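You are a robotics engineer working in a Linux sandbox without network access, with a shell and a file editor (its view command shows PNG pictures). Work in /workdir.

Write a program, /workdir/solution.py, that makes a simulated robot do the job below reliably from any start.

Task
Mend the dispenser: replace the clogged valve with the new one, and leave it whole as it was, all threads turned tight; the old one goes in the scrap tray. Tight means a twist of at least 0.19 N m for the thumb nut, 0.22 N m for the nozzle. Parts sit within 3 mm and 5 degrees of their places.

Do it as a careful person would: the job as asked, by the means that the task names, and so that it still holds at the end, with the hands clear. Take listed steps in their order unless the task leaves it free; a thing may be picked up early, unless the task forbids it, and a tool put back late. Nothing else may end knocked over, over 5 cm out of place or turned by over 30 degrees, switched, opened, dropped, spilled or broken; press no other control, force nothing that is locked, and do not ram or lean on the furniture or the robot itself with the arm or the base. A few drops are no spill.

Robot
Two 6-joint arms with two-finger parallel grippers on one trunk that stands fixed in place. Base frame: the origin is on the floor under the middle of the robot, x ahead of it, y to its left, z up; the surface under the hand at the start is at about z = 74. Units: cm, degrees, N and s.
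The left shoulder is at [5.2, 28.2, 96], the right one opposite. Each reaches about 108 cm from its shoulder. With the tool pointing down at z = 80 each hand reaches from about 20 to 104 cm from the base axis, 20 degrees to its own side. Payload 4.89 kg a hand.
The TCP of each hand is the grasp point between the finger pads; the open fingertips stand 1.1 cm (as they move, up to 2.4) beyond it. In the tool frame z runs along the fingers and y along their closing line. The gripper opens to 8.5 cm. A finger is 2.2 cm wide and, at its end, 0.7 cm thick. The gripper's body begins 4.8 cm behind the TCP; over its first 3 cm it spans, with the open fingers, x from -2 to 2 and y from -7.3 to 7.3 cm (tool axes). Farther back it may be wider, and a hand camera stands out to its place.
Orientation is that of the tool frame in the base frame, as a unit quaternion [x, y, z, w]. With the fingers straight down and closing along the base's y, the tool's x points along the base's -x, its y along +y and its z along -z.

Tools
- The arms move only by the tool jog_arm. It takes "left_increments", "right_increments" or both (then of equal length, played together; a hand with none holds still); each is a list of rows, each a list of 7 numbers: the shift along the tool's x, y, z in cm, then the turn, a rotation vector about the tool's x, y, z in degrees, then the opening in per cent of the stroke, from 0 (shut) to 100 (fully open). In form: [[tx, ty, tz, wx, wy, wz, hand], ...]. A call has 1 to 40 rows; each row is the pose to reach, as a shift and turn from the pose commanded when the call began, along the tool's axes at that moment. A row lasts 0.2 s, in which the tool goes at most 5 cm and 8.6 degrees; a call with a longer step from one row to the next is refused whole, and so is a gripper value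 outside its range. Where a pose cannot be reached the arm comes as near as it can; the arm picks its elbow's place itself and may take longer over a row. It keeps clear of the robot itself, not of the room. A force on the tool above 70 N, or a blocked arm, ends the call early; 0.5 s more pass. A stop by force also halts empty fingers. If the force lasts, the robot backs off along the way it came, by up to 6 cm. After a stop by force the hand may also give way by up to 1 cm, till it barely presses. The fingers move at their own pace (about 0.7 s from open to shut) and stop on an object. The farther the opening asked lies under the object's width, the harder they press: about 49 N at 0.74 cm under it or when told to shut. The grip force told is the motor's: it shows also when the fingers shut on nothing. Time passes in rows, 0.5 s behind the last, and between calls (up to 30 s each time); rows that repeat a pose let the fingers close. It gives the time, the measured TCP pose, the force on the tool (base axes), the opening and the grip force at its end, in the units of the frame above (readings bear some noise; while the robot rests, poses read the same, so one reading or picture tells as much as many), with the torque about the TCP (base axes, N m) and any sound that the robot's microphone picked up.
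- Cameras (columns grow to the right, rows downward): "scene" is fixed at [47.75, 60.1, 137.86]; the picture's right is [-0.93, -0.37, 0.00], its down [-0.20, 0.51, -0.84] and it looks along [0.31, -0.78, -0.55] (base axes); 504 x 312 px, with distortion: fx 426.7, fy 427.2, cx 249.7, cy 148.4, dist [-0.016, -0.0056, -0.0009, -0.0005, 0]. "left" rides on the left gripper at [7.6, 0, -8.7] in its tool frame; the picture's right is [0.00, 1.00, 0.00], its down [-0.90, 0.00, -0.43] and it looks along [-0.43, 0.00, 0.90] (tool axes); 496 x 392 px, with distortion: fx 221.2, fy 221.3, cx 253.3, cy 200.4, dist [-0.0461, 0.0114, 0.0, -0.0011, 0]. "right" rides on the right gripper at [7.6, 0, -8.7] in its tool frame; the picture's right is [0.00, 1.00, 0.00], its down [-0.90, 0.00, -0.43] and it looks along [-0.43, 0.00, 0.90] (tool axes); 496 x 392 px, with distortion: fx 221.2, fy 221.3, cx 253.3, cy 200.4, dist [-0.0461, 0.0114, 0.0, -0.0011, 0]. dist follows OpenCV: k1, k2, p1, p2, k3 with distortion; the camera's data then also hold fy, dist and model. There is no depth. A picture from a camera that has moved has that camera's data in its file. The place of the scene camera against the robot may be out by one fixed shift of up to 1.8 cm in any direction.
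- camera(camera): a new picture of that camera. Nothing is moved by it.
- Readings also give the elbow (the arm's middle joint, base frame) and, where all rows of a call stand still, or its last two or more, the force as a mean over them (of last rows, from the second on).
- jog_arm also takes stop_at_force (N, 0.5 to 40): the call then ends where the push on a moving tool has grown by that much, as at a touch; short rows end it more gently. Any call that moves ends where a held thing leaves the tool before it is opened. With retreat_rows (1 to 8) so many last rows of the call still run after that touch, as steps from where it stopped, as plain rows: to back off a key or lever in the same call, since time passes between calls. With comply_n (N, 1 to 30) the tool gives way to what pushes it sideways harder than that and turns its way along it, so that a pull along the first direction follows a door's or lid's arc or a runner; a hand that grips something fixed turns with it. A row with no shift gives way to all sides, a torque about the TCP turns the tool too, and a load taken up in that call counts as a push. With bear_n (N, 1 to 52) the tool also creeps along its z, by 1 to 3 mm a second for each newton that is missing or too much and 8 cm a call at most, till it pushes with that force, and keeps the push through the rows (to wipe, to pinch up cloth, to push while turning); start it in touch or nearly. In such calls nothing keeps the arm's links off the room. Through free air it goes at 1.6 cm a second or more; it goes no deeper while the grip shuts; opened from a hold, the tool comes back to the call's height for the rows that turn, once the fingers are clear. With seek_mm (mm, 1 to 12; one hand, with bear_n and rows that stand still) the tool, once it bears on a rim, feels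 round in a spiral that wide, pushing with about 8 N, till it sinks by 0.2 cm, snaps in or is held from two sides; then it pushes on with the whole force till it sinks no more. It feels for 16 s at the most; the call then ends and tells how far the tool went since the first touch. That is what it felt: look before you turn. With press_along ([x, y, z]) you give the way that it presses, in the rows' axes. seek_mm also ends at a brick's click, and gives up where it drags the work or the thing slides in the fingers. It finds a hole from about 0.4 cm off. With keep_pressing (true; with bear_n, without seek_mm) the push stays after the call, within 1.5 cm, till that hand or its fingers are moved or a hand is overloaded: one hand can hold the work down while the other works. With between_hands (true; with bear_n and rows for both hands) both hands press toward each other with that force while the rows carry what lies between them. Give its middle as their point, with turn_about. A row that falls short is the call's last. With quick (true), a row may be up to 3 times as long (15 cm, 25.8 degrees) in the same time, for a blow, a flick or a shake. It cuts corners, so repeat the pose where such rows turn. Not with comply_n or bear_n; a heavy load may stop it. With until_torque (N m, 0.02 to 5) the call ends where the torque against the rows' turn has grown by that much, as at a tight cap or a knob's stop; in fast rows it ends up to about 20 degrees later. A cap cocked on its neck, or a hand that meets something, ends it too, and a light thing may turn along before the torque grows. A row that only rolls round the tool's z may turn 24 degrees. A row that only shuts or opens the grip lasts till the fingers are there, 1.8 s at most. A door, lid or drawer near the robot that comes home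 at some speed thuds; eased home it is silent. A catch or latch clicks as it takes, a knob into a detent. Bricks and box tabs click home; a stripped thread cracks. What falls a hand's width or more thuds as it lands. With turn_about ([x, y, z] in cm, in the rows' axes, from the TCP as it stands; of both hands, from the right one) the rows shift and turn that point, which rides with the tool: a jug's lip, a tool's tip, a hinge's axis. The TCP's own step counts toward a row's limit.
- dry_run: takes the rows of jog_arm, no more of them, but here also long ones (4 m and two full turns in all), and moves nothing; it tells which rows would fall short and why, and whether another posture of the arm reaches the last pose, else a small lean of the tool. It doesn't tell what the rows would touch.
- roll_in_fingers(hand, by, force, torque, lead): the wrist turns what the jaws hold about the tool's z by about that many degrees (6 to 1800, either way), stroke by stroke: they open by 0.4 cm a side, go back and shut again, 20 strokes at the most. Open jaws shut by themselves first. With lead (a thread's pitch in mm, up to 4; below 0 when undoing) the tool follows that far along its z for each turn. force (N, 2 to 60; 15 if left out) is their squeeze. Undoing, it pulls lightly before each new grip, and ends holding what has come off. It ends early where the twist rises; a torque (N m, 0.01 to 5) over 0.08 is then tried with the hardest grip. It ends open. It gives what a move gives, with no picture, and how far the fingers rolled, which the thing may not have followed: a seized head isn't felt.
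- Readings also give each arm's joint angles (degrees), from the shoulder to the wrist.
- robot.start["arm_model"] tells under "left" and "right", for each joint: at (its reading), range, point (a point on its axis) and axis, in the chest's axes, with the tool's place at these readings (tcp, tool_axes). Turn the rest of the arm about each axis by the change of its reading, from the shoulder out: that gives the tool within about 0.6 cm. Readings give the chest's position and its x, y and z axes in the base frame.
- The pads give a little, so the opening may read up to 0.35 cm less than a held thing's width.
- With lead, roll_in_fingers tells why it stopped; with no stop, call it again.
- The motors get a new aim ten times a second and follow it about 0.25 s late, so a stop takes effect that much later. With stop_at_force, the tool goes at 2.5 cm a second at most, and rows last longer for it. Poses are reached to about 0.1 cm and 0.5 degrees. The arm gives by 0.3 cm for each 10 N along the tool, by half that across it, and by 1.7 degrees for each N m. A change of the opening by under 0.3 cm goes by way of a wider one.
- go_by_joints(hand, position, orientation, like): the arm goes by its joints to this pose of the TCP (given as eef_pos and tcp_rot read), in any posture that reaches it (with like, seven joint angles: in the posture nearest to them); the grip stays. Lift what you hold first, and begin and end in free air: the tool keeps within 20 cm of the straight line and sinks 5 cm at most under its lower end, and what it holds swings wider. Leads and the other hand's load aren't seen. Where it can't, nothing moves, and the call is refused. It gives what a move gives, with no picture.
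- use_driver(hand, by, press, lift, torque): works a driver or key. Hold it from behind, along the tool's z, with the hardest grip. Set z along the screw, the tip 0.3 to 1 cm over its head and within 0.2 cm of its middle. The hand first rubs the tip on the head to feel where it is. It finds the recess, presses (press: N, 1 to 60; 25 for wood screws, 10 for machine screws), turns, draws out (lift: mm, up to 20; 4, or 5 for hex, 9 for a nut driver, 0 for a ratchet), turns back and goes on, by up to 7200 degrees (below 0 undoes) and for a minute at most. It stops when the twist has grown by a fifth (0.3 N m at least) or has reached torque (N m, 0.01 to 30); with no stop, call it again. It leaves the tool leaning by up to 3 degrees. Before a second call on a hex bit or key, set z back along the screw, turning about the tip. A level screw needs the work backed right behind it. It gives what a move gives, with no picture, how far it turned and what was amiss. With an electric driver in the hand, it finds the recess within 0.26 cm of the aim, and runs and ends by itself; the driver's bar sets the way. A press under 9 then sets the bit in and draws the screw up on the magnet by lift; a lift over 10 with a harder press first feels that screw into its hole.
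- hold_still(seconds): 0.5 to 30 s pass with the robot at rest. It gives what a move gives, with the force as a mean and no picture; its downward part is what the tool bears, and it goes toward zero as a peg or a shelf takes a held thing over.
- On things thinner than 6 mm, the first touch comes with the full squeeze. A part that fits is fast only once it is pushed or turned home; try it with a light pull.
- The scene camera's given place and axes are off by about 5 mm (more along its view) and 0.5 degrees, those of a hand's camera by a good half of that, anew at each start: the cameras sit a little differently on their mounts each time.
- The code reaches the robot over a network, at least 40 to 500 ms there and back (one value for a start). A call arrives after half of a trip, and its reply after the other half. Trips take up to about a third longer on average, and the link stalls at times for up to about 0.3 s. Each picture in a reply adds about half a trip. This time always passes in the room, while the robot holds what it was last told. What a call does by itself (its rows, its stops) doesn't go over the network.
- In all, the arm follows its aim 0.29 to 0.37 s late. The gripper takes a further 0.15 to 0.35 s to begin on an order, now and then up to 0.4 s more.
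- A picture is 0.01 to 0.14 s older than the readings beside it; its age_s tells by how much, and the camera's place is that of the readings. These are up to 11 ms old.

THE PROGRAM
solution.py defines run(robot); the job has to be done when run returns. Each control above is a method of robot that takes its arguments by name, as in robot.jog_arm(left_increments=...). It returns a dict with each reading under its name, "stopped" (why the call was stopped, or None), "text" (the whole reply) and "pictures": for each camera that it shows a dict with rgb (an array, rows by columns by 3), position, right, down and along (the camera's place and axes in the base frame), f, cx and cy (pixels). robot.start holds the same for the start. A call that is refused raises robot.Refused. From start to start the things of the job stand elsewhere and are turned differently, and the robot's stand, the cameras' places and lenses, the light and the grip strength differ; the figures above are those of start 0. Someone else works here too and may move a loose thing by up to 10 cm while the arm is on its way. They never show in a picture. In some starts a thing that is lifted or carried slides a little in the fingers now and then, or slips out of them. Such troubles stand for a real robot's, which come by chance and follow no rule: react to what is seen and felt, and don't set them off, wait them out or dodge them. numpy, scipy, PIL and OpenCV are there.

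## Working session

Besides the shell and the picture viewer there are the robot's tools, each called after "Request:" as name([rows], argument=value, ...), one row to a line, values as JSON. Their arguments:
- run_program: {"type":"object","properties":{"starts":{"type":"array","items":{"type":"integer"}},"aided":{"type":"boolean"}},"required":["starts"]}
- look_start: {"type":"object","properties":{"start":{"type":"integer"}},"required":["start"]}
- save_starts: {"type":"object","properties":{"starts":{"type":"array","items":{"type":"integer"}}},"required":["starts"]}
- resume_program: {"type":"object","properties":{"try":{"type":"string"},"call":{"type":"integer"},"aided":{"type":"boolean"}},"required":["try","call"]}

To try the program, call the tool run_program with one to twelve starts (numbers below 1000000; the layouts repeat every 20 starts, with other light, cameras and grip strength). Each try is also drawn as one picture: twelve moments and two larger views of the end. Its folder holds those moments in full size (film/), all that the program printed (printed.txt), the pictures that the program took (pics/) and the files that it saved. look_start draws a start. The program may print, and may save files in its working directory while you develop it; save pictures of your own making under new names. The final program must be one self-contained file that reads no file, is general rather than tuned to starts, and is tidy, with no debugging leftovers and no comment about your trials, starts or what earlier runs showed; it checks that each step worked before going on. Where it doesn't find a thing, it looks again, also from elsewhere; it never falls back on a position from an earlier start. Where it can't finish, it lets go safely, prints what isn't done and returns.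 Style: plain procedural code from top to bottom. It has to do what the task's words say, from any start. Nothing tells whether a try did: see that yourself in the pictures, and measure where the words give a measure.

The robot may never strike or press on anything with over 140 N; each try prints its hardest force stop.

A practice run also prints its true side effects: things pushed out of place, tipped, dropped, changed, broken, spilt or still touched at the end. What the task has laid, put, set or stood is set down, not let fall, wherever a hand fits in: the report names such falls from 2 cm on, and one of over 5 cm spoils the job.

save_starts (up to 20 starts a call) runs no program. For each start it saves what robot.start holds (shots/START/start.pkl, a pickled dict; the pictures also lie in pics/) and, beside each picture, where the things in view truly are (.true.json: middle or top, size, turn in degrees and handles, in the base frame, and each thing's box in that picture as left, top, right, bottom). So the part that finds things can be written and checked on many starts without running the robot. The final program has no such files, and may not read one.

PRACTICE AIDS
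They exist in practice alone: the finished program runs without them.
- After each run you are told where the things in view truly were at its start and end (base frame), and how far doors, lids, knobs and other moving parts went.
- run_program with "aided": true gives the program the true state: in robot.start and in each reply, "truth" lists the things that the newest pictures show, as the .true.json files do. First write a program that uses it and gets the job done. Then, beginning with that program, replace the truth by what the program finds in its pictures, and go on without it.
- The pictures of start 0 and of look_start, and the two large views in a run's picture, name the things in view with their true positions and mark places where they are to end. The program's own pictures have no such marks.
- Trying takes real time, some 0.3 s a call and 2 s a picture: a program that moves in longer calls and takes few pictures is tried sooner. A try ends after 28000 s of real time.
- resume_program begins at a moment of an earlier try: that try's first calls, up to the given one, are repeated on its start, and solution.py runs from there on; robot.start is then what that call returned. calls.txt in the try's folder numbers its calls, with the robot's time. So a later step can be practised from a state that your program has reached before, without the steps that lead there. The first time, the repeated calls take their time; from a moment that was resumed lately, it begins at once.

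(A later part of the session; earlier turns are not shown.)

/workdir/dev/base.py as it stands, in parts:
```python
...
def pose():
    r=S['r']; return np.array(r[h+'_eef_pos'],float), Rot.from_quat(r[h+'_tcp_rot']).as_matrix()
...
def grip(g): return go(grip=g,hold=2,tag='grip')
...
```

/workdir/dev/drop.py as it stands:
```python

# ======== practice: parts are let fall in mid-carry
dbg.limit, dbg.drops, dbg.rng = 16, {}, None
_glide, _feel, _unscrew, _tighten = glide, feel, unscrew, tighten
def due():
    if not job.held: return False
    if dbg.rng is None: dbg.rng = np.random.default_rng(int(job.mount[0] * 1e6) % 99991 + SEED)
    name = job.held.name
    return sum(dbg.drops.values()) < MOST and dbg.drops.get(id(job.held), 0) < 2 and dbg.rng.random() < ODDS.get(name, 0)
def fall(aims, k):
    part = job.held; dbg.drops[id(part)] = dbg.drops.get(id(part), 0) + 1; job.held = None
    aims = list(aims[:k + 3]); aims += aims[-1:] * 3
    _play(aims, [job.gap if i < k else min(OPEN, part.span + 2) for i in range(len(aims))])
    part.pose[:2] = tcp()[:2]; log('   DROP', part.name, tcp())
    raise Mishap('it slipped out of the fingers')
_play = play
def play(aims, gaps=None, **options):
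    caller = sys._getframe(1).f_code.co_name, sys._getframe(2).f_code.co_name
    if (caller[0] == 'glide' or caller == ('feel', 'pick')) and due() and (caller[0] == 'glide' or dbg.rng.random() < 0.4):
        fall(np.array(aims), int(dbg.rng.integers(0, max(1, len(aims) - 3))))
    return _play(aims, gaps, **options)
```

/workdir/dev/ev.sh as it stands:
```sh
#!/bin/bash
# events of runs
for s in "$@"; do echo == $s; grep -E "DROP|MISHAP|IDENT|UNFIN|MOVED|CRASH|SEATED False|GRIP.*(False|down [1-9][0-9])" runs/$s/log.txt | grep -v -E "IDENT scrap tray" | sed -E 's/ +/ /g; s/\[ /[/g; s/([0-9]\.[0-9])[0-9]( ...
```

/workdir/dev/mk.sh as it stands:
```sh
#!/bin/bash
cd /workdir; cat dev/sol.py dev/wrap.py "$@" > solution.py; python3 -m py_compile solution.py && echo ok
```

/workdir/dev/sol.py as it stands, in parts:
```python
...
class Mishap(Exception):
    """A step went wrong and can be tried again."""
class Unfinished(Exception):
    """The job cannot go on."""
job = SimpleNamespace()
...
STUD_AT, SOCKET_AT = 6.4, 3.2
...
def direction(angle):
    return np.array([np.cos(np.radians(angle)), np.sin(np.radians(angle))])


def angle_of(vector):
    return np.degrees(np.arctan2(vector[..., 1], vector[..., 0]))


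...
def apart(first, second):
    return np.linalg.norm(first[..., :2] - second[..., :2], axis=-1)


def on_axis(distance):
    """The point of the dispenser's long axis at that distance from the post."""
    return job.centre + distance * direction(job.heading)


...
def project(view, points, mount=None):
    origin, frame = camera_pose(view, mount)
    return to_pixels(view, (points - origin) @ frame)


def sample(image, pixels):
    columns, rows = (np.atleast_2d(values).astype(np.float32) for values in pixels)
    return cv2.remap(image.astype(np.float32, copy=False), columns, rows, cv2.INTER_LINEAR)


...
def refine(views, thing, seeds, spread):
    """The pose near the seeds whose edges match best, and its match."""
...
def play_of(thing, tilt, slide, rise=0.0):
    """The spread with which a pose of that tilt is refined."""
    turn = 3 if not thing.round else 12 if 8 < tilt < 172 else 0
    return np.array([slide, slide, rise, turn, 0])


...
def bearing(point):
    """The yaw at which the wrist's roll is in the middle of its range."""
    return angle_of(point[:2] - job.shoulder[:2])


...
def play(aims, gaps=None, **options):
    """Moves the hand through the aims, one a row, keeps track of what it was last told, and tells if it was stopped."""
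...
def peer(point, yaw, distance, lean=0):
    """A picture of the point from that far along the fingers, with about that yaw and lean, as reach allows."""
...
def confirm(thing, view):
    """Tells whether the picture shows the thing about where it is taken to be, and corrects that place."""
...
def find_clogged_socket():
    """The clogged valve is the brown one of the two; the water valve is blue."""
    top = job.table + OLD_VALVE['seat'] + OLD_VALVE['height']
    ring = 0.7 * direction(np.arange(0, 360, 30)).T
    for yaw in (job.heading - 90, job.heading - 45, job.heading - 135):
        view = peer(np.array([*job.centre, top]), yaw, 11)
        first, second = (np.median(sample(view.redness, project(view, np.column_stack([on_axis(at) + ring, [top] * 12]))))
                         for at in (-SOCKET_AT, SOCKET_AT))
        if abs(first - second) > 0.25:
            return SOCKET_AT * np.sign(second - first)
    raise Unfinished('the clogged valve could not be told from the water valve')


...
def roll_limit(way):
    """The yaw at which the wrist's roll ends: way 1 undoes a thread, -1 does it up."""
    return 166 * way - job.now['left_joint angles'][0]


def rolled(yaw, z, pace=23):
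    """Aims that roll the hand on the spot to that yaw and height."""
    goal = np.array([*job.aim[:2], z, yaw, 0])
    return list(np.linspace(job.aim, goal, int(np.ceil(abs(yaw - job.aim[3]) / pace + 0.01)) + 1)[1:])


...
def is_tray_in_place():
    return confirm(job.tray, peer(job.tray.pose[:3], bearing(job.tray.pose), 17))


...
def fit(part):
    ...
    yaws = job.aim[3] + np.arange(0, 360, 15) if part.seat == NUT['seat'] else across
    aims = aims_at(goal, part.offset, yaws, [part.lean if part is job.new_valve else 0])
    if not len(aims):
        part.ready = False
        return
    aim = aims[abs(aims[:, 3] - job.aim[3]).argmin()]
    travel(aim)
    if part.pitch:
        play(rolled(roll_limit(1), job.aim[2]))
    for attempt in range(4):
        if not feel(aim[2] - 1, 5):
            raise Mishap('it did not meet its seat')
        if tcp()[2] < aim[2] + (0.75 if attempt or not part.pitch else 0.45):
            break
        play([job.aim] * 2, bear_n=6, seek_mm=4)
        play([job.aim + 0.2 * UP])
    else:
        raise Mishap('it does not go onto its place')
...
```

```bash
cd /workdir; dev/ev.sh 024_start1{20,21,22,23,24,25,26,27,28,29,30,31} | grep -v -E "IDENT new valve .* t0$|^ slip$" | awk '!/IDENT/ || $0 !~ /\] 0\.[0-3][0-9] /' | cut -c1-110; grep -h TWIST runs/024_*/log.txt | awk '{print $2,$3,$(NF-2),$NF}' | sort | awk '{k=$1" "$2; a[k]=a[k]" "$3} END{for(k in a) print k,a[k]}'
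```

```text
== 024_start120
 DROP diffuser [73.0 0.11 86.97]
 IDENT diffuser [73.0 0.05 83.3 123.2 0. ] 0.73 | [73.0, 0.0, 83.3] y-85.0 t0
 DROP clogged valve [82.0 -15.4 82.02]
 IDENT clogged valve [81.0 -17.8 75.6 -54.0 90. ] 0.79 | [81.0, -17.8, 75.5] y-144.0 t90
 DROP clamp plate [63.6 9.86 80.76]
 IDENT clamp plate [61.5 12.3 74.4 89.1 0. ] 1.50 | [61.6, 12.3, 74.4] y-91.0 t0
 DROP clamp plate [67.6 5.48 87.06]
 IDENT clamp plate [64.4 9.43 74.3 88.0 0. ] 1.48 | [64.5, 9.4, 74.4] y-92.0 t0
== 024_start121
 DROP diffuser [77.4 15.1 85.46]
 IDENT diffuser [84.7 8.82 74.9 -172.7 0. ] 0.77 | [84.8, 8.9, 74.9] y-2.0 t0
 DROP clamp plate [67.2 8.72 85.58]
 IDENT clamp plate [61.9 7.19 74.4 86.8 0. ] 1.08 | [62.0, 7.2, 74.4] y-93.0 t180
 DROP clogged valve [73.3 7.59 91.93]
 IDENT clogged valve [70.2 8.57 80.7 108.8 90. ] 1.14 | [70.3, 8.5, 80.7] y-161.0 t90
 GRIP clogged valve [70.1 9.0 82.3 -71.1 25. ] open 2.9 down 25 False
 GRIP clogged valve [69.9 9.53 82.2 -71.9 5. ] open 2.9 down 5 False
 IDENT clogged valve [85.2 -6.5 75.5 -55.8 90. ] 0.91 | [85.2, -6.5, 75.5] y37.0 t90
 DROP clamp plate [66.9 6.33 86.15]
 IDENT clamp plate [63.7 6.86 74.4 87.2 0. ] 1.14 | [63.8, 6.9, 74.4] y-93.0 t180
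 MISHAP the fingers met something
 IDENT clamp plate [63.7 6.86 74.3 -92.8 0. ] 1.12 | [63.8, 6.9, 74.4] y-93.0 t180
== 024_start122
 DROP clamp plate [68.0 10.0 85.34]
 IDENT clamp plate [67.9 9.95 81.9 89.9 0. ] 0.99 | [68.0, 9.9, 82.0] y-90.0 t0
 DROP clogged valve [65.3 3.38 92.21]
 UNFINISHED the clogged valve was not found
== 024_start123
 DROP thumb nut [71.2 12.6 85.63]
 IDENT thumb nut [68.6 12.9 74.7 18.2 180. ] 1.10 | [68.6, 12.9, 74.7] y138.0 t180
 GRIP thumb nut [68.9 13.2 76.7 -130.5 -15. ] open 4.2 down 70 True
 GRIP thumb nut [68.9 13.2 76.7 -130.5 -15. ] open 4.2 down 70 True
 IDENT thumb nut [73.7 24.4 75.2 267.1 90. ] 1.22 | [73.8, 24.4, 75.3] y-3.0 t90
 GRIP thumb nut [73.7 23.4 76.7 87.1 -20. ] open 4.2 down 70 True
 GRIP thumb nut [73.7 23.5 76.7 85.2 -20. ] open 4.2 down 70 True
 IDENT thumb nut [62.9 24.4 74.7 77.2 0. ] 1.52 | [62.9, 24.4, 74.7] y12.0 t0
 DROP thumb nut [68.3 -7.7 86.73]
 IDENT thumb nut [62.9 24.4 74.7 127.2 0. ] 1.56 | [62.9, 24.4, 74.7] y12.0 t0
 UNFINISHED the thumb nut was not found
== 024_start124
 DROP diffuser [73.0 10.0 86.13]
 IDENT diffuser [72.9 10.0 83.4 89.8 0. ] 0.73 | [73.0, 10.0, 83.3] y-90.0 t0
 DROP diffuser [72.9 10.0 89.66]
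 IDENT diffuser [72.9 10.0 83.4 89.8 0. ] 0.73 | [73.0, 10.0, 83.3] y-90.0 t0
 DROP thumb nut [69.2 9.2 89.67]
 IDENT thumb nut [65.8 8.2 74.7 -16.5 180. ] 1.09 | [65.8, 8.2, 74.7] y-118.0 t180
 GRIP thumb nut [65.2 8.25 76.7 -0.1 -20. ] open 4.2 down 70 True
 GRIP thumb nut [65.2 8.21 76.7 -0.1 -20. ] open 4.2 down 70 True
 IDENT thumb nut [55.0 13.8 75.3 254.3 90. ] 1.17 | [55.0, 13.8, 75.3] y-16.0 t90
 GRIP thumb nut [54.7 13. 76.7 74.3 -20. ] open 4.2 down 70 True
 GRIP thumb nut [54.7 13.0 76.7 75.0 -20. ] open 4.2 down 70 True
 IDENT thumb nut [54.5 0.22 74.7 95.7 0. ] 1.38 | [54.5, 0.2, 74.7] y-12.0 t0
 DROP clogged valve [73.0 -8.3 87.09]
 IDENT clogged valve [73.3 -8.4 76.5 126.7 0. ] 1.27 | [73.3, -8.5, 76.5] y-28.0 t0
 MISHAP it is not where it was
 IDENT diffuser [65.2 18.9 75. -157.5 0. ] 1.00 | [65.3, 18.9, 74.9] y-91.0 t0
== 024_start125
 DROP diffuser [70.2 22.4 80.96]
 IDENT diffuser [62.0 18.7 74.9 47.0 180. ] 1.26 | [62.0, 18.7, 74.9] y-76.0 t180
 GRIP diffuser [61.7 18.3 76.6 50.2 -20. ] open 4.4 down 70 True
 GRIP diffuser [61.6 18.3 76.6 50.2 -20. ] open 4.4 down 70 True
 IDENT diffuser [66.0 29.7 75.4 270.7 90. ] 0.97 | [66.1, 29.8, 75.4] y1.0 t90
 GRIP diffuser [66.0 29.4 76.9 90.7 -20. ] open 4.4 down 70 True
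 GRIP diffuser [66.0 29.3 76.9 92.7 -20. ] open 4.4 down 70 True
 IDENT diffuser [60.4 24.5 75.0 37.8 0. ] 0.93 | [60.4, 24.5, 74.9] y19.0 t0
 DROP thumb nut [78. 16.2 87.22]
 IDENT thumb nut [78.0 16.4 83.7 -151.9 0. ] 1.54 | [78.0, 16.4, 83.7] y52.0 t0
 DROP thumb nut [74.4 -2.5 85.33]
 IDENT thumb nut [74.4 -18.2 74.7 -51.7 180. ] 1.13 | [74.4, -18.3, 74.7] y-145.0 t180
 GRIP thumb nut [73.9 -18.4 76.7 25.7 -20. ] open 4.2 down 70 True
 GRIP thumb nut [73.9 -18.4 76.7 25.7 -20. ] open 4.2 down 70 True
 DROP thumb nut [59.7 2.6 78.15]
 IDENT thumb nut [60.6 -2.9 74.7 -157.9 180. ] 1.10 | [60.7, -3.0, 74.7] y-104.0 t180
 GRIP thumb nut [60.2 -3.2 76.7 30.1 -20. ] open 4.2 down 70 True
 GRIP thumb nut [60.2 -3.2 76.7 30.1 -20. ] open 4.2 down 70 True
 IDENT thumb nut [69.0 30.5 75.2 271.5 90. ] 1.19 | [69.0, 30.5, 75.3] y2.0 t90
 GRIP thumb nut [69.0 29.6 76.7 91.5 -20. ] open 4.2 down 70 True
 GRIP thumb nut [69.0 29.5 76.7 92.4 -20. ] open 4.2 down 70 True
 IDENT thumb nut [61.2 32.4 74.7 -165.3 0. ] 1.48 | [61.2, 32.4, 74.7] y49.0 t0
 IDENT clogged valve [87.4 -12.8 76.4 -105.4 0. ] 1.11 | [87.4, -12.9, 76.5] y-27.0 t0
== 024_start126
 DROP clamp plate [67.9 5.07 87.64]
 IDENT clamp plate [68.0 4.98 82. 89.3 0. ] 0.98 | [68.0, 5.0, 82.0] y-90.0 t0
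 DROP clogged valve [68. 8.3 83.5 ]
 IDENT clogged valve [68.0 8.14 79.4 89.8 0. ] 0.86 | [68.0, 8.2, 79.5] y-90.0 t0
 DROP clogged valve [73.0 -18.8 81.62]
 IDENT clogged valve [72.6 -18.3 76.5 96.2 0. ] 1.25 | [72.6, -18.3, 76.5] y-35.0 t0
== 024_start127
 IDENT clogged valve [72.8 -23.8 76.5 -17.2 0. ] 1.13 | [72.9, -23.8, 76.5] y-37.0 t0
 DROP new valve [63.5 19.8 79.63]
 DROP clamp plate [61.8 0.56 87.82]
 IDENT clamp plate [58.1 1.12 74.3 -91.3 0. ] 1.06 | [58.2, 1.1, 74.4] y-91.0 t0
 DROP clamp plate [62.3 0.6 86.95]
 IDENT clamp plate [59.1 1.2 74.3 -91. 0. ] 1.10 | [59.1, 1.2, 74.4] y-91.0 t0
 MISHAP the fingers met something
 IDENT clamp plate [59.0 1.2 74.3 -91.1 0. ] 1.11 | [59.1, 1.2, 74.4] y-91.0 t0
== 024_start128
 DROP clamp plate [51.5 10.3 78.51]
 IDENT clamp plate [53.8 10.1 74.3 90.9 0. ] 1.49 | [53.8, 10.2, 74.4] y-89.0 t0
 DROP clogged valve [66.6 -9.6 84.51]
 IDENT clogged valve [64.9 -8.3 75.5 78.1 90. ] 0.83 | [64.9, -8.4, 75.5] y169.0 t90
 DROP new valve [69.5 31.9 79.62]
== 024_start129
 DROP nozzle [68.1 -0.1 88.86]
 IDENT nozzle [68.0 -0.0 85.6 -50.1 0. ] 1.15 | [68.0, 0.0, 85.6] y-171.0 t0
 DROP thumb nut [68.1 -6.3 87.83]
 IDENT thumb nut [84.7 -7.0 74.7 -169.9 0. ] 1.35 | [84.7, -7.1, 74.7] y-175.0 t0
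 DROP clogged valve [68.4 -16.3 92.19]
 IDENT clogged valve [60.5 -10.4 75.1 34.6 90. ] 0.75 | [60.7, -10.3, 75.1] y-55.0 t90
 GRIP clogged valve [61.5 -9.7 77.0 34.6 0. ] open 3.8 down 0 False
 GRIP clogged valve [61.6 -9.6 77.0 36.5 0. ] open 3.8 down 0 False
 DROP clogged valve [67.9 -16.6 91.11]
 IDENT clogged valve [69.4 -22.1 75.6 16.4 90. ] 0.94 | [69.5, -22.1, 75.5] y-72.0 t90
== 024_start130
 DROP thumb nut [73.6 13.8 86.01]
 IDENT thumb nut [68.4 14.3 74.7 -147.3 0. ] 1.38 | [68.4, 14.3, 74.7] y93.0 t0
 DROP clogged valve [78.8 -0.1 92.03]
 IDENT clogged valve [90.2 -3.7 75.1 -26.3 90. ] 1.17 | [90.3, -3.7, 75.1] y-117.0 t90
 GRIP clogged valve [90.8 -4. 76.7 -26.3 -20. ] open 3.8 down -20 False
 GRIP clogged valve [90.8 -4.0 76.7 -27.2 -20. ] open 3.8 down -20 False
 DROP clogged valve [80.8 -11.3 90.42]
 IDENT clogged valve [88.6 17.2 75.0 21.4 90. ] 1.06 | [88.6, 17.2, 75.1] y111.0 t90
 GRIP clogged valve [89.7 17.6 76.6 -158.5 0. ] open 3.8 down 0 False
 GRIP clogged valve [89.6 17.5 76.6 -158.9 0. ] open 3.8 down 0 False
 IDENT clogged valve [85.1 -14.9 75.4 180.2 90. ] 0.98 | [85.1, -14.9, 75.5] y-89.0 t90
== 024_start131
 DROP diffuser [67.3 13.9 81.11]
 IDENT diffuser [66.7 21.4 74.9 162.0 180. ] 1.20 | [66.8, 21.5, 74.9] y76.0 t180
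 GRIP diffuser [66.4 21.0 76.7 53.7 -20. ] open 4.4 down 70 True
 GRIP diffuser [66.4 21.0 76.7 53.7 -20. ] open 4.4 down 70 True
 IDENT diffuser [74.8 14.1 75.3 73.1 90. ] 0.53 | [74.5, 12.3, 75.4] y168.0 t90
 IDENT diffuser [74.4 12.3 75.4 257.1 90. ] 0.82 | [74.5, 12.3, 75.4] y168.0 t90
 GRIP diffuser [74.3 11.9 76.9 77.1 -20. ] open 4.4 down 70 True
 GRIP diffuser [74.3 11.9 76.9 78.7 -20. ] open 4.4 down 70 True
 IDENT diffuser [63.9 20.5 75.0 50.2 0. ] 0.98 | [64.0, 20.6, 74.9] y-115.0 t0
 IDENT clogged valve [64.4 -20.9 76.4 -15.6 0. ] 1.33 | [64.5, -20.9, 76.5] y-39.0 t0
True thumb  0.28 0.30 0.30 0.33 0.33 0.33 0.34 0.36 0.36 0.36 0.37 0.37 0.37 0.38 0.38 0.38 0.38 0.38 0.40 0.40
True nozzle  0.46 0.52 0.57 0.58 0.60 0.63 0.64 0.65 0.67 0.73
False nozzle  0.25
```

```bash
cd /workdir && for d in 121 127; do grep -B6 -A0 "fingers met something" runs/024_start$d/log.txt | cut -c1-200; grep -A22 "fingers met something" runs/024_start$d/log.txt | grep -A3 -E "GRIP" | cut -c1-200|tail -5; done; grep -B3 -A8 "TWIST False" runs/024_*/log.txt | cut -c19-220; grep -h "start_thread" runs/024_*/log.txt | grep -c .; grep -h "STOP" runs/024_*/log.txt | awk '{print $2}' | sort | uniq -c
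```

```text
212 travel<pick 602.0 [63.78  6.82 84.44] y-93 l-0 j7 -73 F [0.4, 0.6, 0.2] T -0.01 g 8.52   
213 PIC look<pick
   CONFIRM True clamp plate [63.77  6.84 74.42 87.29  0.  ] 1.71 | clamp plate [63.8, 6.9, 74.4] y-93.0 t180
   GRIP clamp plate [ 63.77   6.84  76.49 -92.71   0.  ] open 6.0 down 0 True
214 travel<pick 604.9 [63.79  6.83 84.45] y-93 l-0 j7 -73 F [0.4, -0.7, 0.7] T 0.0 g 6.03   
215 feel<pick 609.5 [63.69  6.77 76.67] y-92 l-0 j7 -72 F [-1.3, 0.1, 1.7] T 0.03 g 6.0 STOP row 18 : the force on the tool changed by as   
   MISHAP the fingers met something
   CONFIRM True clamp plate [ 63.76   6.85  74.37 -92.78   0.  ] 1.72 | clamp plate [63.8, 6.9, 74.4] y-93.0 t180
   GRIP clamp plate [ 63.76   6.85  76.49 -92.78   0.  ] open 6.0 down 0 True
227 travel<pick 638.2 [63.8   6.89 84.37] y-93 l-0 j7 -73 F [-0.4, 0.0, 0.1] T 0.02 g 5.98   
228 feel<pick 642.5 [63.7   6.78 76.67] y-93 l-0 j7 -73 F [-1.0, 0.5, 2.0] T 0.04 g 5.98   
229 set_fingers<pick 644.9 [63.66  6.79 76.56] y-93 l0 j7 -73 F [0.3, 0.7, -0.4] T -0.02 g 4.39   
214 travel<pick 626.0 [59.12  1.15 85.01] y-91 l0 j7 -65 F [0.3, 0.3, 0.2] T 0.02 g 8.52   
215 PIC look<pick
   CONFIRM True clamp plate [ 59.06   1.17  74.37 -91.21   0.  ] 1.59 | clamp plate [59.1, 1.2, 74.4] y-91.0 t0
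   GRIP clamp plate [ 59.06   1.17  76.48 -91.21   0.  ] open 5.1 down 0 True
216 travel<pick 629.4 [59.11  1.15 84.42] y-91 l0 j7 -65 F [0.4, 0.4, 0.3] T 0.0 g 5.12   
217 feel<pick 634.1 [59.04  1.21 76.63] y-91 l0 j7 -65 F [-0.8, -0.3, -0.1] T -0.02 g 5.12 STOP row 18 : the force on the tool changed by as   
   MISHAP the fingers met something
   CONFIRM True clamp plate [ 59.09   1.19  74.38 -91.14   0.  ] 1.57 | clamp plate [59.1, 1.2, 74.4] y-91.0 t0
   GRIP clamp plate [ 59.09   1.19  76.48 -91.14   0.  ] open 5.1 down 0 True
229 travel<pick 664.5 [59.09  1.18 84.89] y-91 l-0 j7 -65 F [-0.6, -0.4, -0.2] T 0.04 g 5.12   
230 feel<pick 669.1 [59.02  1.23 76.55] y-91 l0 j7 -65 F [-2.6, 0.8, 3.6] T 0.06 g 5.12   
231 set_fingers<pick 670.9 [59.03  1.21 76.55] y-91 l0 j7 -65 F [0.0, -0.5, 2.9] T -0.02 g 4.4   
log.txt-371 regrip<takes_twist<tighten 1114.0 [72.98 10.07 85.2 ] y89 l0 j7 104 F [-0.7, 0.4, 1.2] T -0.02 g 3.97   
log.txt-372 turn<takes_twist<tighten 1116.8 [72.99 10.07 85.19] y81 l0 j7 96 F [3.7, -0.1, -0.8] T -0.18 g 3.97 STOP row 7 : the torque grew by the amount asked;   
log.txt-373 turn<takes_twist<tighten 1118.5 [73.   10.05 85.19] y75 l0 j7 90 F [2.9, 0.8, 0.8] T 0.25 g 3.9   
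log.txt:   TWIST False nozzle T 0.25 grip 38
log.txt-374 regrip<takes_twist<tighten 1122.1 [73.   10.04 85.2 ] y74 l0 j7 90 F [2.7, -1.9, -0.3] T 0.02 g 3.9   
log.txt-375 turn<takes_twist<tighten 1123.4 [73.   10.05 85.19] y72 l0 j7 87 F [0.1, 0.4, -0.1] T -0.25 g 3.89 STOP row 4 : the torque grew by the amount asked;   
log.txt-376 turn<takes_twist<tighten 1125.1 [73.01 10.04 85.16] y68 l0 j7 83 F [-1.3, -0.1, 0.3] T 0.73 g 3.89   
log.txt-   TWIST True nozzle T 0.73 grip 37
log.txt-   TIGHT nozzle [73.0, 10.0, 85.3] y-38.0 t0
log.txt-377 set_fingers<fit 1126.8 [73.01 10.04 85.16] y67 l0 j7 82 F [-0.1, -0.2, -0.8] T 0.0 g 5.21   
log.txt-378 travel<peer<is_seated 1130.9 [68.03 10.03 94.34] y1 l-0 j7 17 F [1.4, 0.1, 0.4] T 0.0 g 8.48   
log.txt-379 PIC look<peer<is_seated
120
     74 feel<fit
      5 feel<lower_and_release<scrap
     59 feel<lower_and_release<set_aside
      2 feel<pick
     12 feel<touch_table
     12 fit
     31 turn<takes_twist<tighten
     30 turn<tighten<fit
```

```bash
cd /workdir && python3 - <<'E'
s=open('dev/sol.py').read()
def rep(a,b,n=1):
    global s
    assert s.count(a)==n,(s.count(a),a)
    s=s.replace(a,b)
rep('''    return confirm(job.tray, peer(job.tray.pose[:3], bearing(job.tray.pose), 17))''',
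'''    pose = job.tray.pose
    return pose is not None and confirm(job.tray, peer(pose[:3], bearing(pose), 17))''')
rep("        play(rolled(roll_limit(1), job.aim[2]))\n    for attempt","        play([job.aim] + rolled(roll_limit(1), job.aim[2]))\n    for attempt")
open('dev/sol.py','w').write(s)
E
awk 'length>120{print FNR": "$0}' dev/sol.py; sed -i "s/    part.pose\[:2\] = tcp()\[:2\]; log('   DROP'/    part.pose[:2] = tcp()[:2]; part.fell = True; log('   DROP'/" dev/drop.py; grep -n fell dev/drop.py; python3 -m pyflakes dev/sol.py 2>&1 | head
```

```text
318:     return [(value, pose) for k, (value, pose) in enumerate(found) if all(apart(pose, other) > 1.5 for _, other in found[:k])]
639:         (first, first_value), (second, second_value) = (refine([view], nut, side[k], play_of(nut, 0, 0.3)) for side in ring)
848:         first, second = (np.median(sample(view.redness, project(view, np.column_stack([on_axis(at) + ring, [top] * 12]))))
934:     """The best grip that has room: its aim, the span between the fingers, their opening and the lean to set it down with.
946:         ways = [(point + shift * frame[:, 0], part.width, along, leans, False, 25 * abs(shift)) for shift in (0, 3, -3, 6, -6)]
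968:                 grips.append((total, SimpleNamespace(aim=aim, span=span, opening=span + slack, lean=lean, proper=cost == 0)))
999:     part.ready = part is job.old_valve or part.steady and grip.proper and abs(grip.lean) < (16 if part is job.new_valve else 3)
1145:     joints = np.array(robot.start['arm_model']['left']['point']) @ robot.start['chest axes'] + robot.start['chest position']
14:    part.pose[:2] = tcp()[:2]; part.fell = True; log('   DROP', part.name, tcp())
python3.13: No module named pyflakes
```

```bash
cd /workdir && python3 - <<'E'
s=open('dev/sol.py').read()
def rep(a,b,n=1):
    global s
    assert s.count(a)==n,(s.count(a),a)
    s=s.replace(a,b)
rep('''    return [(value, pose) for k, (value, pose) in enumerate(found) if all(apart(pose, other) > 1.5 for _, other in found[:k])]
''','''    return [(value, pose) for k, (value, pose) in enumerate(found)
            if all(apart(pose, other) > 1.5 for _, other in found[:k])]
''')
rep('''        (first, first_value), (second, second_value) = (refine([view], nut, side[k], play_of(nut, 0, 0.3)) for side in ring)
        if min(value, first_value, second_value) > best[0] and abs(apart(first, second) - 2 * STUD_AT) < 0.6:
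            best = min(value, first_value, second_value), (first[:2] + second[:2]) / 2, angle_of(second - first)
''','''        (first, second), values = zip(*(refine([view], nut, side[k], play_of(nut, 0, 0.3)) for side in ring))
        if min(value, *values) > best[0] and abs(apart(first, second) - 2 * STUD_AT) < 0.6:
            best = min(value, *values), (first[:2] + second[:2]) / 2, angle_of(second - first)
''')
rep('''    ring = 0.7 * direction(np.arange(0, 360, 30)).T
''','''    ring = 0.7 * direction(np.arange(0, 360, 30)).T
    rings = [np.column_stack([on_axis(at) + ring, np.full(len(ring), top)]) for at in (-SOCKET_AT, SOCKET_AT)]
''')
rep('''        first, second = (np.median(sample(view.redness, project(view, np.column_stack([on_axis(at) + ring, [top] * 12]))))
                         for at in (-SOCKET_AT, SOCKET_AT))
''','''        first, second = (np.median(sample(view.redness, project(view, points))) for points in rings)
''')
rep('''    """The best grip that has room: its aim, the span between the fingers, their opening and the lean to set it down with.
''','''    """The best grip that has room: its aim, the span between the fingers, their opening and the lean for setting down.
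''')
rep('''        ways = [(point + shift * frame[:, 0], part.width, along, leans, False, 25 * abs(shift)) for shift in (0, 3, -3, 6, -6)]
''','''        ways = [(point + shift * frame[:, 0], part.width, along, leans, False, 25 * abs(shift))
                for shift in (0, 3, -3, 6, -6)]
''')
rep('''                grips.append((total, SimpleNamespace(aim=aim, span=span, opening=span + slack, lean=lean, proper=cost == 0)))
    if not grips:
        raise Mishap('there is no room to take hold of it')
    return min(grips, key=lambda grip: grip[0])[1]
''','''                grips.append(SimpleNamespace(cost=total, aim=aim, span=span, opening=span + slack, lean=lean,
                                             proper=cost == 0))
    if not grips:
        raise Mishap('there is no room to take hold of it')
    return min(grips, key=lambda grip: grip.cost)
''')
rep('''    part.ready = part is job.old_valve or part.steady and grip.proper and abs(grip.lean) < (16 if part is job.new_valve else 3)
''','''    straight = abs(grip.lean) < (16 if part is job.new_valve else 3)
    part.ready = part is job.old_valve or part.steady and grip.proper and straight
''')
rep('''    joints = np.array(robot.start['arm_model']['left']['point']) @ robot.start['chest axes'] + robot.start['chest position']
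    job.base, job.shoulder = joints[:2]
''','''    joints = np.array(robot.start['arm_model']['left']['point'])
    job.base, job.shoulder = joints[:2] @ robot.start['chest axes'] + robot.start['chest position']
''')
open('dev/sol.py','w').write(s)
E
awk 'length>120{print FNR": "$0}' dev/sol.py
cat > /tmp/s.py <<'E'
SEED, MOST, ODDS = 2, 1, {'clogged valve': 1}
_due = due
def due(): return job.held is job.old_valve and apart(job.aim, job.tray.pose) < 4 and _due()
def put_together(): raise Unfinished('test over')
E
dev/mk.sh dev/drop.py /tmp/s.py
```

```text
ok
```

Request:
run_program(starts=[132,133,134,135,136,137,138,139], aided=true)

```text
start 132: the program ran to its end; ended at 520 s after 177 calls; force stops 0; side effects: none; picture: runs/025_start132/film.png
truly, at the start (base frame, cm): water valve middle [58.0, -3.2, 79.5], turned -90.0 degrees; new valve middle [80.6, 19.4, 76.1], turned -111.0 degrees; clamp plate middle [58.0, 0.0, 82.0], turned -90.0 degrees; thumb nut middle [58.0, 6.4, 83.1], turned -90.0 degrees; thumb nut middle [58.0, -6.4, 83.1], turned -90.0 degrees; nozzle middle [58.0, 0.0, 85.3], turned -90.0 degrees; clogged valve middle [58.0, 3.2, 79.5], turned -90.0 degrees; scrap top [59.0, -18.3, 74.4], turned -103.0 degrees; scrap tray middle [59.0, -18.3, 75.4], turned -103.0 degrees; red plug middle [54.5, -43.1, 74.9], turned 0.0 degrees; brown plug middle [48.0, -43.1, 74.9], turned 0.0 degrees; yellow plug middle [61.0, -43.1, 74.9], turned 0.0 degrees; green plug middle [41.5, -43.1, 74.9], turned 0.0 degrees
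truly, at the end (base frame, cm): water valve middle [58.0, -3.2, 79.5], turned -90.0 degrees; new valve middle [80.6, 19.4, 76.1], turned -111.0 degrees; clamp plate middle [39.8, -8.4, 74.4], turned -90.0 degrees; diffuser middle [46.1, 0.0, 74.9], turned -104.0 degrees; thumb nut middle [46.4, 17.2, 74.7], turned 73.0 degrees; thumb nut middle [47.4, 7.1, 74.7], turned 74.0 degrees; nozzle middle [57.8, 17.2, 76.9], turned -177.0 degrees; clogged valve middle [59.0, -18.5, 75.5], turned 80.0 degrees; scrap top [59.0, -18.3, 74.4], turned -103.0 degrees; scrap tray middle [59.0, -18.3, 75.4], turned -103.0 degrees; leaflet middle [81.3, -7.8, 87.3], turned -89.0 degrees; yellow plug middle [61.0, -43.1, 74.9], turned 0.0 degrees; red plug middle [54.5, -43.1, 74.9], turned 0.0 degrees; brown plug middle [48.0, -43.1, 74.9], turned 0.0 degrees; green plug middle [41.5, -43.1, 74.9], turned 0.0 degrees
Stopped, since test over. Not done: fitting the new valve and putting the dispenser together.

start 133: the program ran to its end; ended at 593 s after 177 calls; force stops 0; side effects: dh clogged was dropped, not set down; picture: runs/025_start133/film.png
truly, at the start (base frame, cm): new valve middle [50.4, 16.0, 76.1], turned 115.0 degrees; clamp plate middle [58.0, 5.0, 82.0], turned -90.0 degrees; thumb nut middle [58.0, 11.4, 83.1], turned -90.0 degrees; thumb nut middle [58.0, -1.4, 83.1], turned -90.0 degrees; nozzle middle [58.0, 5.0, 85.3], turned -90.0 degrees; scrap top [58.5, -15.1, 74.4], turned -57.0 degrees; scrap tray middle [58.5, -15.1, 75.4], turned -57.0 degrees; red plug middle [54.5, -38.1, 74.9], turned 0.0 degrees; brown plug middle [48.0, -38.1, 74.9], turned 0.0 degrees; yellow plug middle [61.0, -38.1, 74.9], turned 0.0 degrees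; green plug middle [41.5, -38.1, 74.9], turned 0.0 degrees; leaflet middle [86.9, 8.0, 87.3], turned -84.0 degrees
truly, at the end (base frame, cm): water valve middle [58.0, 1.8, 79.5], turned -90.0 degrees; new valve middle [50.4, 16.0, 76.1], turned 115.0 degrees; clamp plate middle [42.6, -0.8, 74.4], turned -90.0 degrees; diffuser middle [51.9, 23.8, 74.9], turned -90.0 degrees; thumb nut middle [43.2, 11.4, 74.7], turned 61.0 degrees; thumb nut middle [68.5, 6.6, 74.7], turned 73.0 degrees; nozzle middle [63.0, 21.3, 76.9], turned -173.0 degrees; clogged valve middle [58.4, -15.1, 76.5], turned 11.0 degrees; scrap top [58.5, -15.1, 74.4], turned -57.0 degrees; scrap tray middle [58.5, -15.1, 75.4], turned -57.0 degrees; yellow plug middle [61.0, -38.1, 74.9], turned 0.0 degrees; red plug middle [54.5, -38.1, 74.9], turned 0.0 degrees; brown plug middle [48.0, -38.1, 74.9], turned 0.0 degrees; green plug middle [41.5, -38.1, 74.9], turned 0.0 degrees; leaflet middle [86.9, 8.0, 87.3], turned -84.0 degrees
Stopped, since test over. Not done: fitting the new valve and putting the dispenser together.

start 134: the program ran to its end; ended at 513 s after 177 calls; force stops 0; side effects: dh clogged was dropped, not set down; picture: runs/025_start134/film.png
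truly, at the start (base frame, cm): new valve middle [74.8, -12.2, 76.1], turned -89.0 degrees; clamp plate middle [63.0, 0.0, 82.0], turned -90.0 degrees; thumb nut middle [63.0, 6.4, 83.1], turned -90.0 degrees; thumb nut middle [63.0, -6.4, 83.1], turned -90.0 degrees; nozzle middle [63.0, 0.0, 85.3], turned -90.0 degrees; scrap top [66.5, -25.0, 74.4], turned -108.0 degrees; yellow plug middle [66.0, -43.1, 74.9], turned 0.0 degrees; scrap tray middle [66.5, -25.0, 75.4], turned -108.0 degrees; red plug middle [59.5, -43.1, 74.9], turned 0.0 degrees; brown plug middle [53.0, -43.1, 74.9], turned 0.0 degrees; green plug middle [46.5, -43.1, 74.9], turned 0.0 degrees
truly, at the end (base frame, cm): water valve middle [63.0, -3.2, 79.5], turned -90.0 degrees; new valve middle [74.8, -12.2, 76.1], turned -89.0 degrees; clamp plate middle [75.2, 1.7, 74.4], turned -90.0 degrees; diffuser middle [71.2, 14.7, 74.9], turned -90.0 degrees; thumb nut middle [54.3, 12.4, 74.7], turned 17.0 degrees; thumb nut middle [59.4, -18.2, 74.7], turned 58.0 degrees; nozzle middle [59.6, 17.4, 76.9], turned -173.0 degrees; clogged valve middle [66.6, -24.7, 75.5], turned -115.0 degrees; scrap top [66.5, -25.0, 74.4], turned -108.0 degrees; scrap tray middle [66.5, -25.0, 75.4], turned -108.0 degrees; yellow plug middle [66.0, -43.1, 74.9], turned 0.0 degrees; red plug middle [59.5, -43.1, 74.9], turned 0.0 degrees; brown plug middle [53.0, -43.1, 74.9], turned 0.0 degrees; green plug middle [46.5, -43.1, 74.9], turned 0.0 degrees; leaflet middle [90.3, 7.9, 87.3], turned -86.0 degrees
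Stopped, since test over. Not done: fitting the new valve and putting the dispenser together.

start 135: the program ran to its end; ended at 580 s after 177 calls; force stops 0; side effects: dh clogged was dropped, not set down; picture: runs/025_start135/film.png
truly, at the start (base frame, cm): new valve middle [65.2, 20.6, 76.1], turned -40.0 degrees; clamp plate middle [58.0, 5.0, 82.0], turned -90.0 degrees; thumb nut middle [58.0, 11.4, 83.1], turned -90.0 degrees; thumb nut middle [58.0, -1.4, 83.1], turned -90.0 degrees; nozzle middle [58.0, 5.0, 85.3], turned -90.0 degrees; scrap top [57.8, -17.3, 74.4], turned -90.0 degrees; scrap tray middle [57.8, -17.3, 75.4], turned -90.0 degrees; brown plug middle [48.0, -38.1, 74.9], turned 0.0 degrees; red plug middle [54.5, -38.1, 74.9], turned 0.0 degrees; green plug middle [41.5, -38.1, 74.9], turned 0.0 degrees; yellow plug middle [61.0, -38.1, 74.9], turned 0.0 degrees
truly, at the end (base frame, cm): water valve middle [58.0, 1.8, 79.5], turned -90.0 degrees; clamp plate middle [42.1, 12.0, 74.4], turned -90.0 degrees; diffuser middle [54.9, 20.8, 74.9], turned -76.0 degrees; thumb nut middle [48.4, 3.1, 74.7], turned -30.0 degrees; thumb nut middle [47.3, -11.8, 74.7], turned 37.0 degrees; nozzle middle [47.0, -3.6, 76.9], turned 173.0 degrees; clogged valve middle [57.7, -17.3, 76.5], turned 7.0 degrees; scrap top [57.8, -17.3, 74.4], turned -90.0 degrees; scrap tray middle [57.8, -17.3, 75.4], turned -90.0 degrees; yellow plug middle [61.0, -38.1, 74.9], turned 0.0 degrees; red plug middle [54.5, -38.1, 74.9], turned 0.0 degrees; leaflet middle [84.0, -5.4, 87.3], turned -81.0 degrees; brown plug middle [48.0, -38.1, 74.9], turned 0.0 degrees; green plug middle [41.5, -38.1, 74.9], turned 0.0 degrees
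Stopped, since test over. Not done: fitting the new valve and putting the dispenser together.

start 136: the program ran to its end; ended at 521 s after 171 calls; force stops 0; side effects: none; picture: runs/025_start136/film.png
truly, at the start (base frame, cm): new valve middle [72.9, 18.9, 76.1], turned 133.0 degrees; clamp plate middle [63.0, -5.0, 82.0], turned -90.0 degrees; thumb nut middle [63.0, 1.4, 83.1], turned -90.0 degrees; thumb nut middle [63.0, -11.4, 83.1], turned -90.0 degrees; nozzle middle [63.0, -5.0, 85.3], turned -90.0 degrees; scrap top [71.9, -29.5, 74.4], turned -97.0 degrees; scrap tray middle [71.9, -29.5, 75.4], turned -97.0 degrees; yellow plug middle [66.0, -48.1, 74.9], turned 0.0 degrees; red plug middle [59.5, -48.1, 74.9], turned 0.0 degrees; leaflet middle [89.8, -13.7, 87.3], turned -88.0 degrees; brown plug middle [53.0, -48.1, 74.9], turned 0.0 degrees
truly, at the end (base frame, cm): water valve middle [63.0, -8.2, 79.5], turned -90.0 degrees; new valve middle [80.4, 21.5, 76.1], turned 134.0 degrees; clamp plate middle [51.9, -5.0, 74.4], turned -90.0 degrees; diffuser middle [58.6, -21.4, 74.9], turned -105.0 degrees; thumb nut middle [54.6, 10.1, 74.7], turned 74.0 degrees; thumb nut middle [47.6, -18.1, 74.7], turned 61.0 degrees; nozzle middle [63.0, 11.6, 76.9], turned -174.0 degrees; clogged valve middle [72.7, -30.3, 76.5], turned -40.0 degrees; scrap top [71.9, -29.5, 74.4], turned -97.0 degrees; scrap tray middle [71.9, -29.5, 75.4], turned -97.0 degrees; leaflet middle [89.8, -13.7, 87.3], turned -88.0 degrees; yellow plug middle [66.0, -48.1, 74.9], turned 0.0 degrees; red plug middle [59.5, -48.1, 74.9], turned 0.0 degrees; brown plug middle [53.0, -48.1, 74.9], turned 0.0 degrees; green plug middle [46.5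, -48.1, 74.9], turned 0.0 degrees
Stopped, since test over. Not done: fitting the new valve and putting the dispenser together.

start 137: the program ran to its end; ended at 574 s after 177 calls; force stops 0; side effects: none; picture: runs/025_start137/film.png
truly, at the start (base frame, cm): new valve middle [76.9, 20.8, 76.1], turned 95.0 degrees; clamp plate middle [68.0, 5.0, 82.0], turned -90.0 degrees; thumb nut middle [68.0, 11.4, 83.1], turned -90.0 degrees; thumb nut middle [68.0, -1.4, 83.1], turned -90.0 degrees; nozzle middle [68.0, 5.0, 85.3], turned -90.0 degrees; scrap top [66.1, -15.9, 74.4], turned -102.0 degrees; scrap tray middle [66.1, -15.9, 75.4], turned -102.0 degrees; green plug middle [51.5, -38.1, 74.9], turned 0.0 degrees; brown plug middle [58.0, -38.1, 74.9], turned 0.0 degrees; red plug middle [64.5, -38.1, 74.9], turned 0.0 degrees; yellow plug middle [71.0, -38.1, 74.9], turned 0.0 degrees
truly, at the end (base frame, cm): water valve middle [68.0, 1.8, 79.5], turned -90.0 degrees; new valve middle [76.9, 20.8, 76.1], turned 95.0 degrees; clamp plate middle [52.8, -0.2, 74.4], turned -90.0 degrees; diffuser middle [58.6, 19.0, 74.9], turned -90.0 degrees; thumb nut middle [60.2, 26.2, 74.7], turned 76.0 degrees; thumb nut middle [78.9, 3.1, 74.7], turned 72.0 degrees; nozzle middle [67.8, 23.0, 76.9], turned -173.0 degrees; clogged valve middle [66.4, -16.0, 75.5], turned 70.0 degrees; scrap top [66.2, -15.9, 74.4], turned -102.0 degrees; scrap tray middle [66.2, -15.9, 75.4], turned -102.0 degrees; red plug middle [64.5, -38.1, 74.9], turned 0.0 degrees; yellow plug middle [71.0, -38.1, 74.9], turned 0.0 degrees; brown plug middle [58.0, -38.1, 74.9], turned 0.0 degrees; green plug middle [51.5, -38.1, 74.9], turned 0.0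 degrees; leaflet middle [97.0, 8.8, 87.3], turned -102.0 degrees
Stopped, since test over. Not done: fitting the new valve and putting the dispenser together.

start 138: the program ran to its end; ended at 475 s after 157 calls; force stops 0; side effects: none; picture: runs/025_start138/film.png
truly, at the start (base frame, cm): new valve middle [72.3, 0.3, 76.1], turned 65.0 degrees; clamp plate middle [73.0, 15.0, 82.0], turned -90.0 degrees; thumb nut middle [73.0, 21.4, 83.1], turned -90.0 degrees; thumb nut middle [73.0, 8.6, 83.1], turned -90.0 degrees; nozzle middle [73.0, 15.0, 85.3], turned -90.0 degrees; scrap top [85.6, -5.6, 74.4], turned -97.0 degrees; green plug middle [56.5, -28.1, 74.9], turned 0.0 degrees; brown plug middle [63.0, -28.1, 74.9], turned 0.0 degrees; red plug middle [69.5, -28.1, 74.9], turned 0.0 degrees; yellow plug middle [76.0, -28.1, 74.9], turned 0.0 degrees; scrap tray middle [85.6, -5.6, 75.4], turned -97.0 degrees
truly, at the end (base frame, cm): water valve middle [73.0, 11.8, 79.5], turned -90.0 degrees; new valve middle [72.3, 0.3, 76.1], turned 65.0 degrees; clamp plate middle [59.4, 12.9, 74.4], turned -90.0 degrees; diffuser middle [60.4, 25.5, 74.9], turned -90.0 degrees; thumb nut middle [73.0, 31.0, 74.7], turned 74.0 degrees; nozzle middle [66.8, -4.8, 76.9], turned 157.0 degrees; clogged valve middle [86.1, -5.6, 76.5], turned -6.0 degrees; scrap top [85.6, -5.6, 74.4], turned -97.0 degrees; scrap tray middle [85.6, -5.6, 75.4], turned -97.0 degrees; leaflet middle [103.4, 13.8, 87.3], turned -89.0 degrees; yellow plug middle [76.0, -28.1, 74.9], turned 0.0 degrees; red plug middle [69.5, -28.1, 74.9], turned 0.0 degrees; brown plug middle [63.0, -28.1, 74.9], turned 0.0 degrees; green plug middle [56.5, -28.1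, 74.9], turned 0.0 degrees
Stopped, since test over. Not done: fitting the new valve and putting the dispenser together.

start 139: the program ran to its end; ended at 558 s after 178 calls; force stops 0; side effects: dh clogged was dropped, not set down; picture: runs/025_start139/film.png
truly, at the start (base frame, cm): new valve middle [78.3, 18.2, 76.1], turned -172.0 degrees; clamp plate middle [68.0, 10.0, 82.0], turned -90.0 degrees; thumb nut middle [68.0, 16.4, 83.1], turned -90.0 degrees; thumb nut middle [68.0, 3.6, 83.1], turned -90.0 degrees; nozzle middle [68.0, 10.0, 85.3], turned -90.0 degrees; scrap top [71.4, -9.1, 74.4], turned -152.0 degrees; red plug middle [64.5, -33.1, 74.9], turned 0.0 degrees; brown plug middle [58.0, -33.1, 74.9], turned 0.0 degrees; yellow plug middle [71.0, -33.1, 74.9], turned 0.0 degrees; green plug middle [51.5, -33.1, 74.9], turned 0.0 degrees; scrap tray middle [71.4, -9.1, 75.4], turned -152.0 degrees; leaflet middle [93.2, 13.0, 87.3], turned -92.0 degrees
truly, at the end (base frame, cm): water valve middle [68.0, 6.8, 79.5], turned -90.0 degrees; new valve middle [78.3, 18.2, 76.1], turned -172.0 degrees; clamp plate middle [56.8, 24.2, 74.4], turned -90.0 degrees; diffuser middle [56.0, 9.4, 74.9], turned -105.0 degrees; thumb nut middle [57.5, 1.3, 74.7], turned 44.0 degrees; thumb nut middle [59.0, -9.6, 74.7], turned 59.0 degrees; nozzle middle [67.6, 26.2, 76.9], turned -174.0 degrees; clogged valve middle [71.5, -9.0, 76.5], turned 29.0 degrees; scrap top [71.4, -9.1, 74.4], turned -152.0 degrees; scrap tray middle [71.4, -9.1, 75.4], turned -152.0 degrees; yellow plug middle [71.0, -33.1, 74.9], turned 0.0 degrees; leaflet middle [93.2, 13.0, 87.3], turned -92.0 degrees; red plug middle [64.5, -33.1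, 74.9], turned 0.0 degrees; brown plug middle [58.0, -33.1, 74.9], turned 0.0 degrees; green plug middle [51.5, -33.1, 74.9], turned 0.0 degrees
Stopped, since test over. Not done: fitting the new valve and putting the dispenser together.
```

```bash
cd /workdir; dev/ev.sh 025_start13{2,3,4,5,6,7,8,9} | grep -v -E "IDENT new valve .* t0$|^ slip$|test over" | cut -c1-110
```

```text
== 025_start132
 DROP clogged valve [58.9 -18.2 84.52]
 IDENT clogged valve [70.2 -27.2 75.0 129.8 90. ] 1.05 | [70.2, -27.3, 75.1] y40.0 t90
 GRIP clogged valve [69.1 -26.0 77.0 -50.1 -15. ] open 3.8 down -15 False
 GRIP clogged valve [69.1 -26.0 77.0 -50.9 -15. ] open 3.8 down -15 False
 IDENT clogged valve [59.0 -18.4 75.5 171.0 90. ] 0.97 | [59.0, -18.5, 75.5] y80.0 t90
== 025_start133
 DROP clogged valve [58.3 -15.0 89.87]
 IDENT clogged valve [58.3 -15. 76.5 77.2 0. ] 1.21 | [58.3, -15.0, 76.5] y-40.0 t0
 IDENT clogged valve [58.4 -15.1 76.4 -146.2 0. ] 1.19 | [58.4, -15.1, 76.5] y11.0 t0
== 025_start134
 DROP clogged valve [65.0 -23.7 87.04]
 IDENT clogged valve [67.2 -24.1 75.5 -17.9 90. ] 0.93 | [67.3, -24.1, 75.5] y-108.0 t90
 GRIP clogged valve [68.1 -24.4 77.0 -17.9 -10. ] open 3.8 down -10 False
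 GRIP clogged valve [68.2 -24.2 77.0 -11.6 -10. ] open 3.8 down -10 False
 IDENT clogged valve [66.5 -24.7 75.5 -25.4 90. ] 0.92 | [66.6, -24.7, 75.5] y-115.0 t90
== 025_start135
 DROP clogged valve [57.6 -17.4 87.24]
 IDENT clogged valve [57.7 -17.4 76.5 91.2 0. ] 1.26 | [57.7, -17.4, 76.5] y-41.0 t0
 IDENT clogged valve [57.7 -17.3 76.5 49.4 0. ] 1.26 | [57.7, -17.3, 76.5] y7.0 t0
== 025_start136
 IDENT clogged valve [72.7 -30.3 76.4 -58.8 0. ] 1.08 | [72.7, -30.3, 76.5] y-40.0 t0
== 025_start137
 DROP clogged valve [66.1 -15.7 89.9 ]
 IDENT clogged valve [65.9 -16.3 75.5 341.6 90. ] 0.90 | [66.0, -16.4, 75.5] y73.0 t90
 GRIP clogged valve [67.0 -16.7 77.1 -18.3 0. ] open 3.8 down 0 False
 GRIP clogged valve [67.1 -16.7 77.1 -16.4 0. ] open 3.8 down 0 False
 IDENT clogged valve [66.3 -15.9 75.5 339.7 90. ] 0.89 | [66.4, -16.0, 75.5] y70.0 t90
== 025_start138
 IDENT clogged valve [86.0 -5.5 76.4 31.1 0. ] 1.14 | [86.1, -5.6, 76.5] y-6.0 t0
== 025_start139
 DROP clogged valve [71.3 -9.1 92.2 ]
 IDENT clogged valve [71.3 -9.1 76.4 -82.1 0. ] 1.34 | [71.3, -9.1, 76.5] y-30.0 t0
 IDENT clogged valve [71.4 -9.0 76.4 -99.8 0. ] 1.32 | [71.5, -9.0, 76.5] y29.0 t0
```

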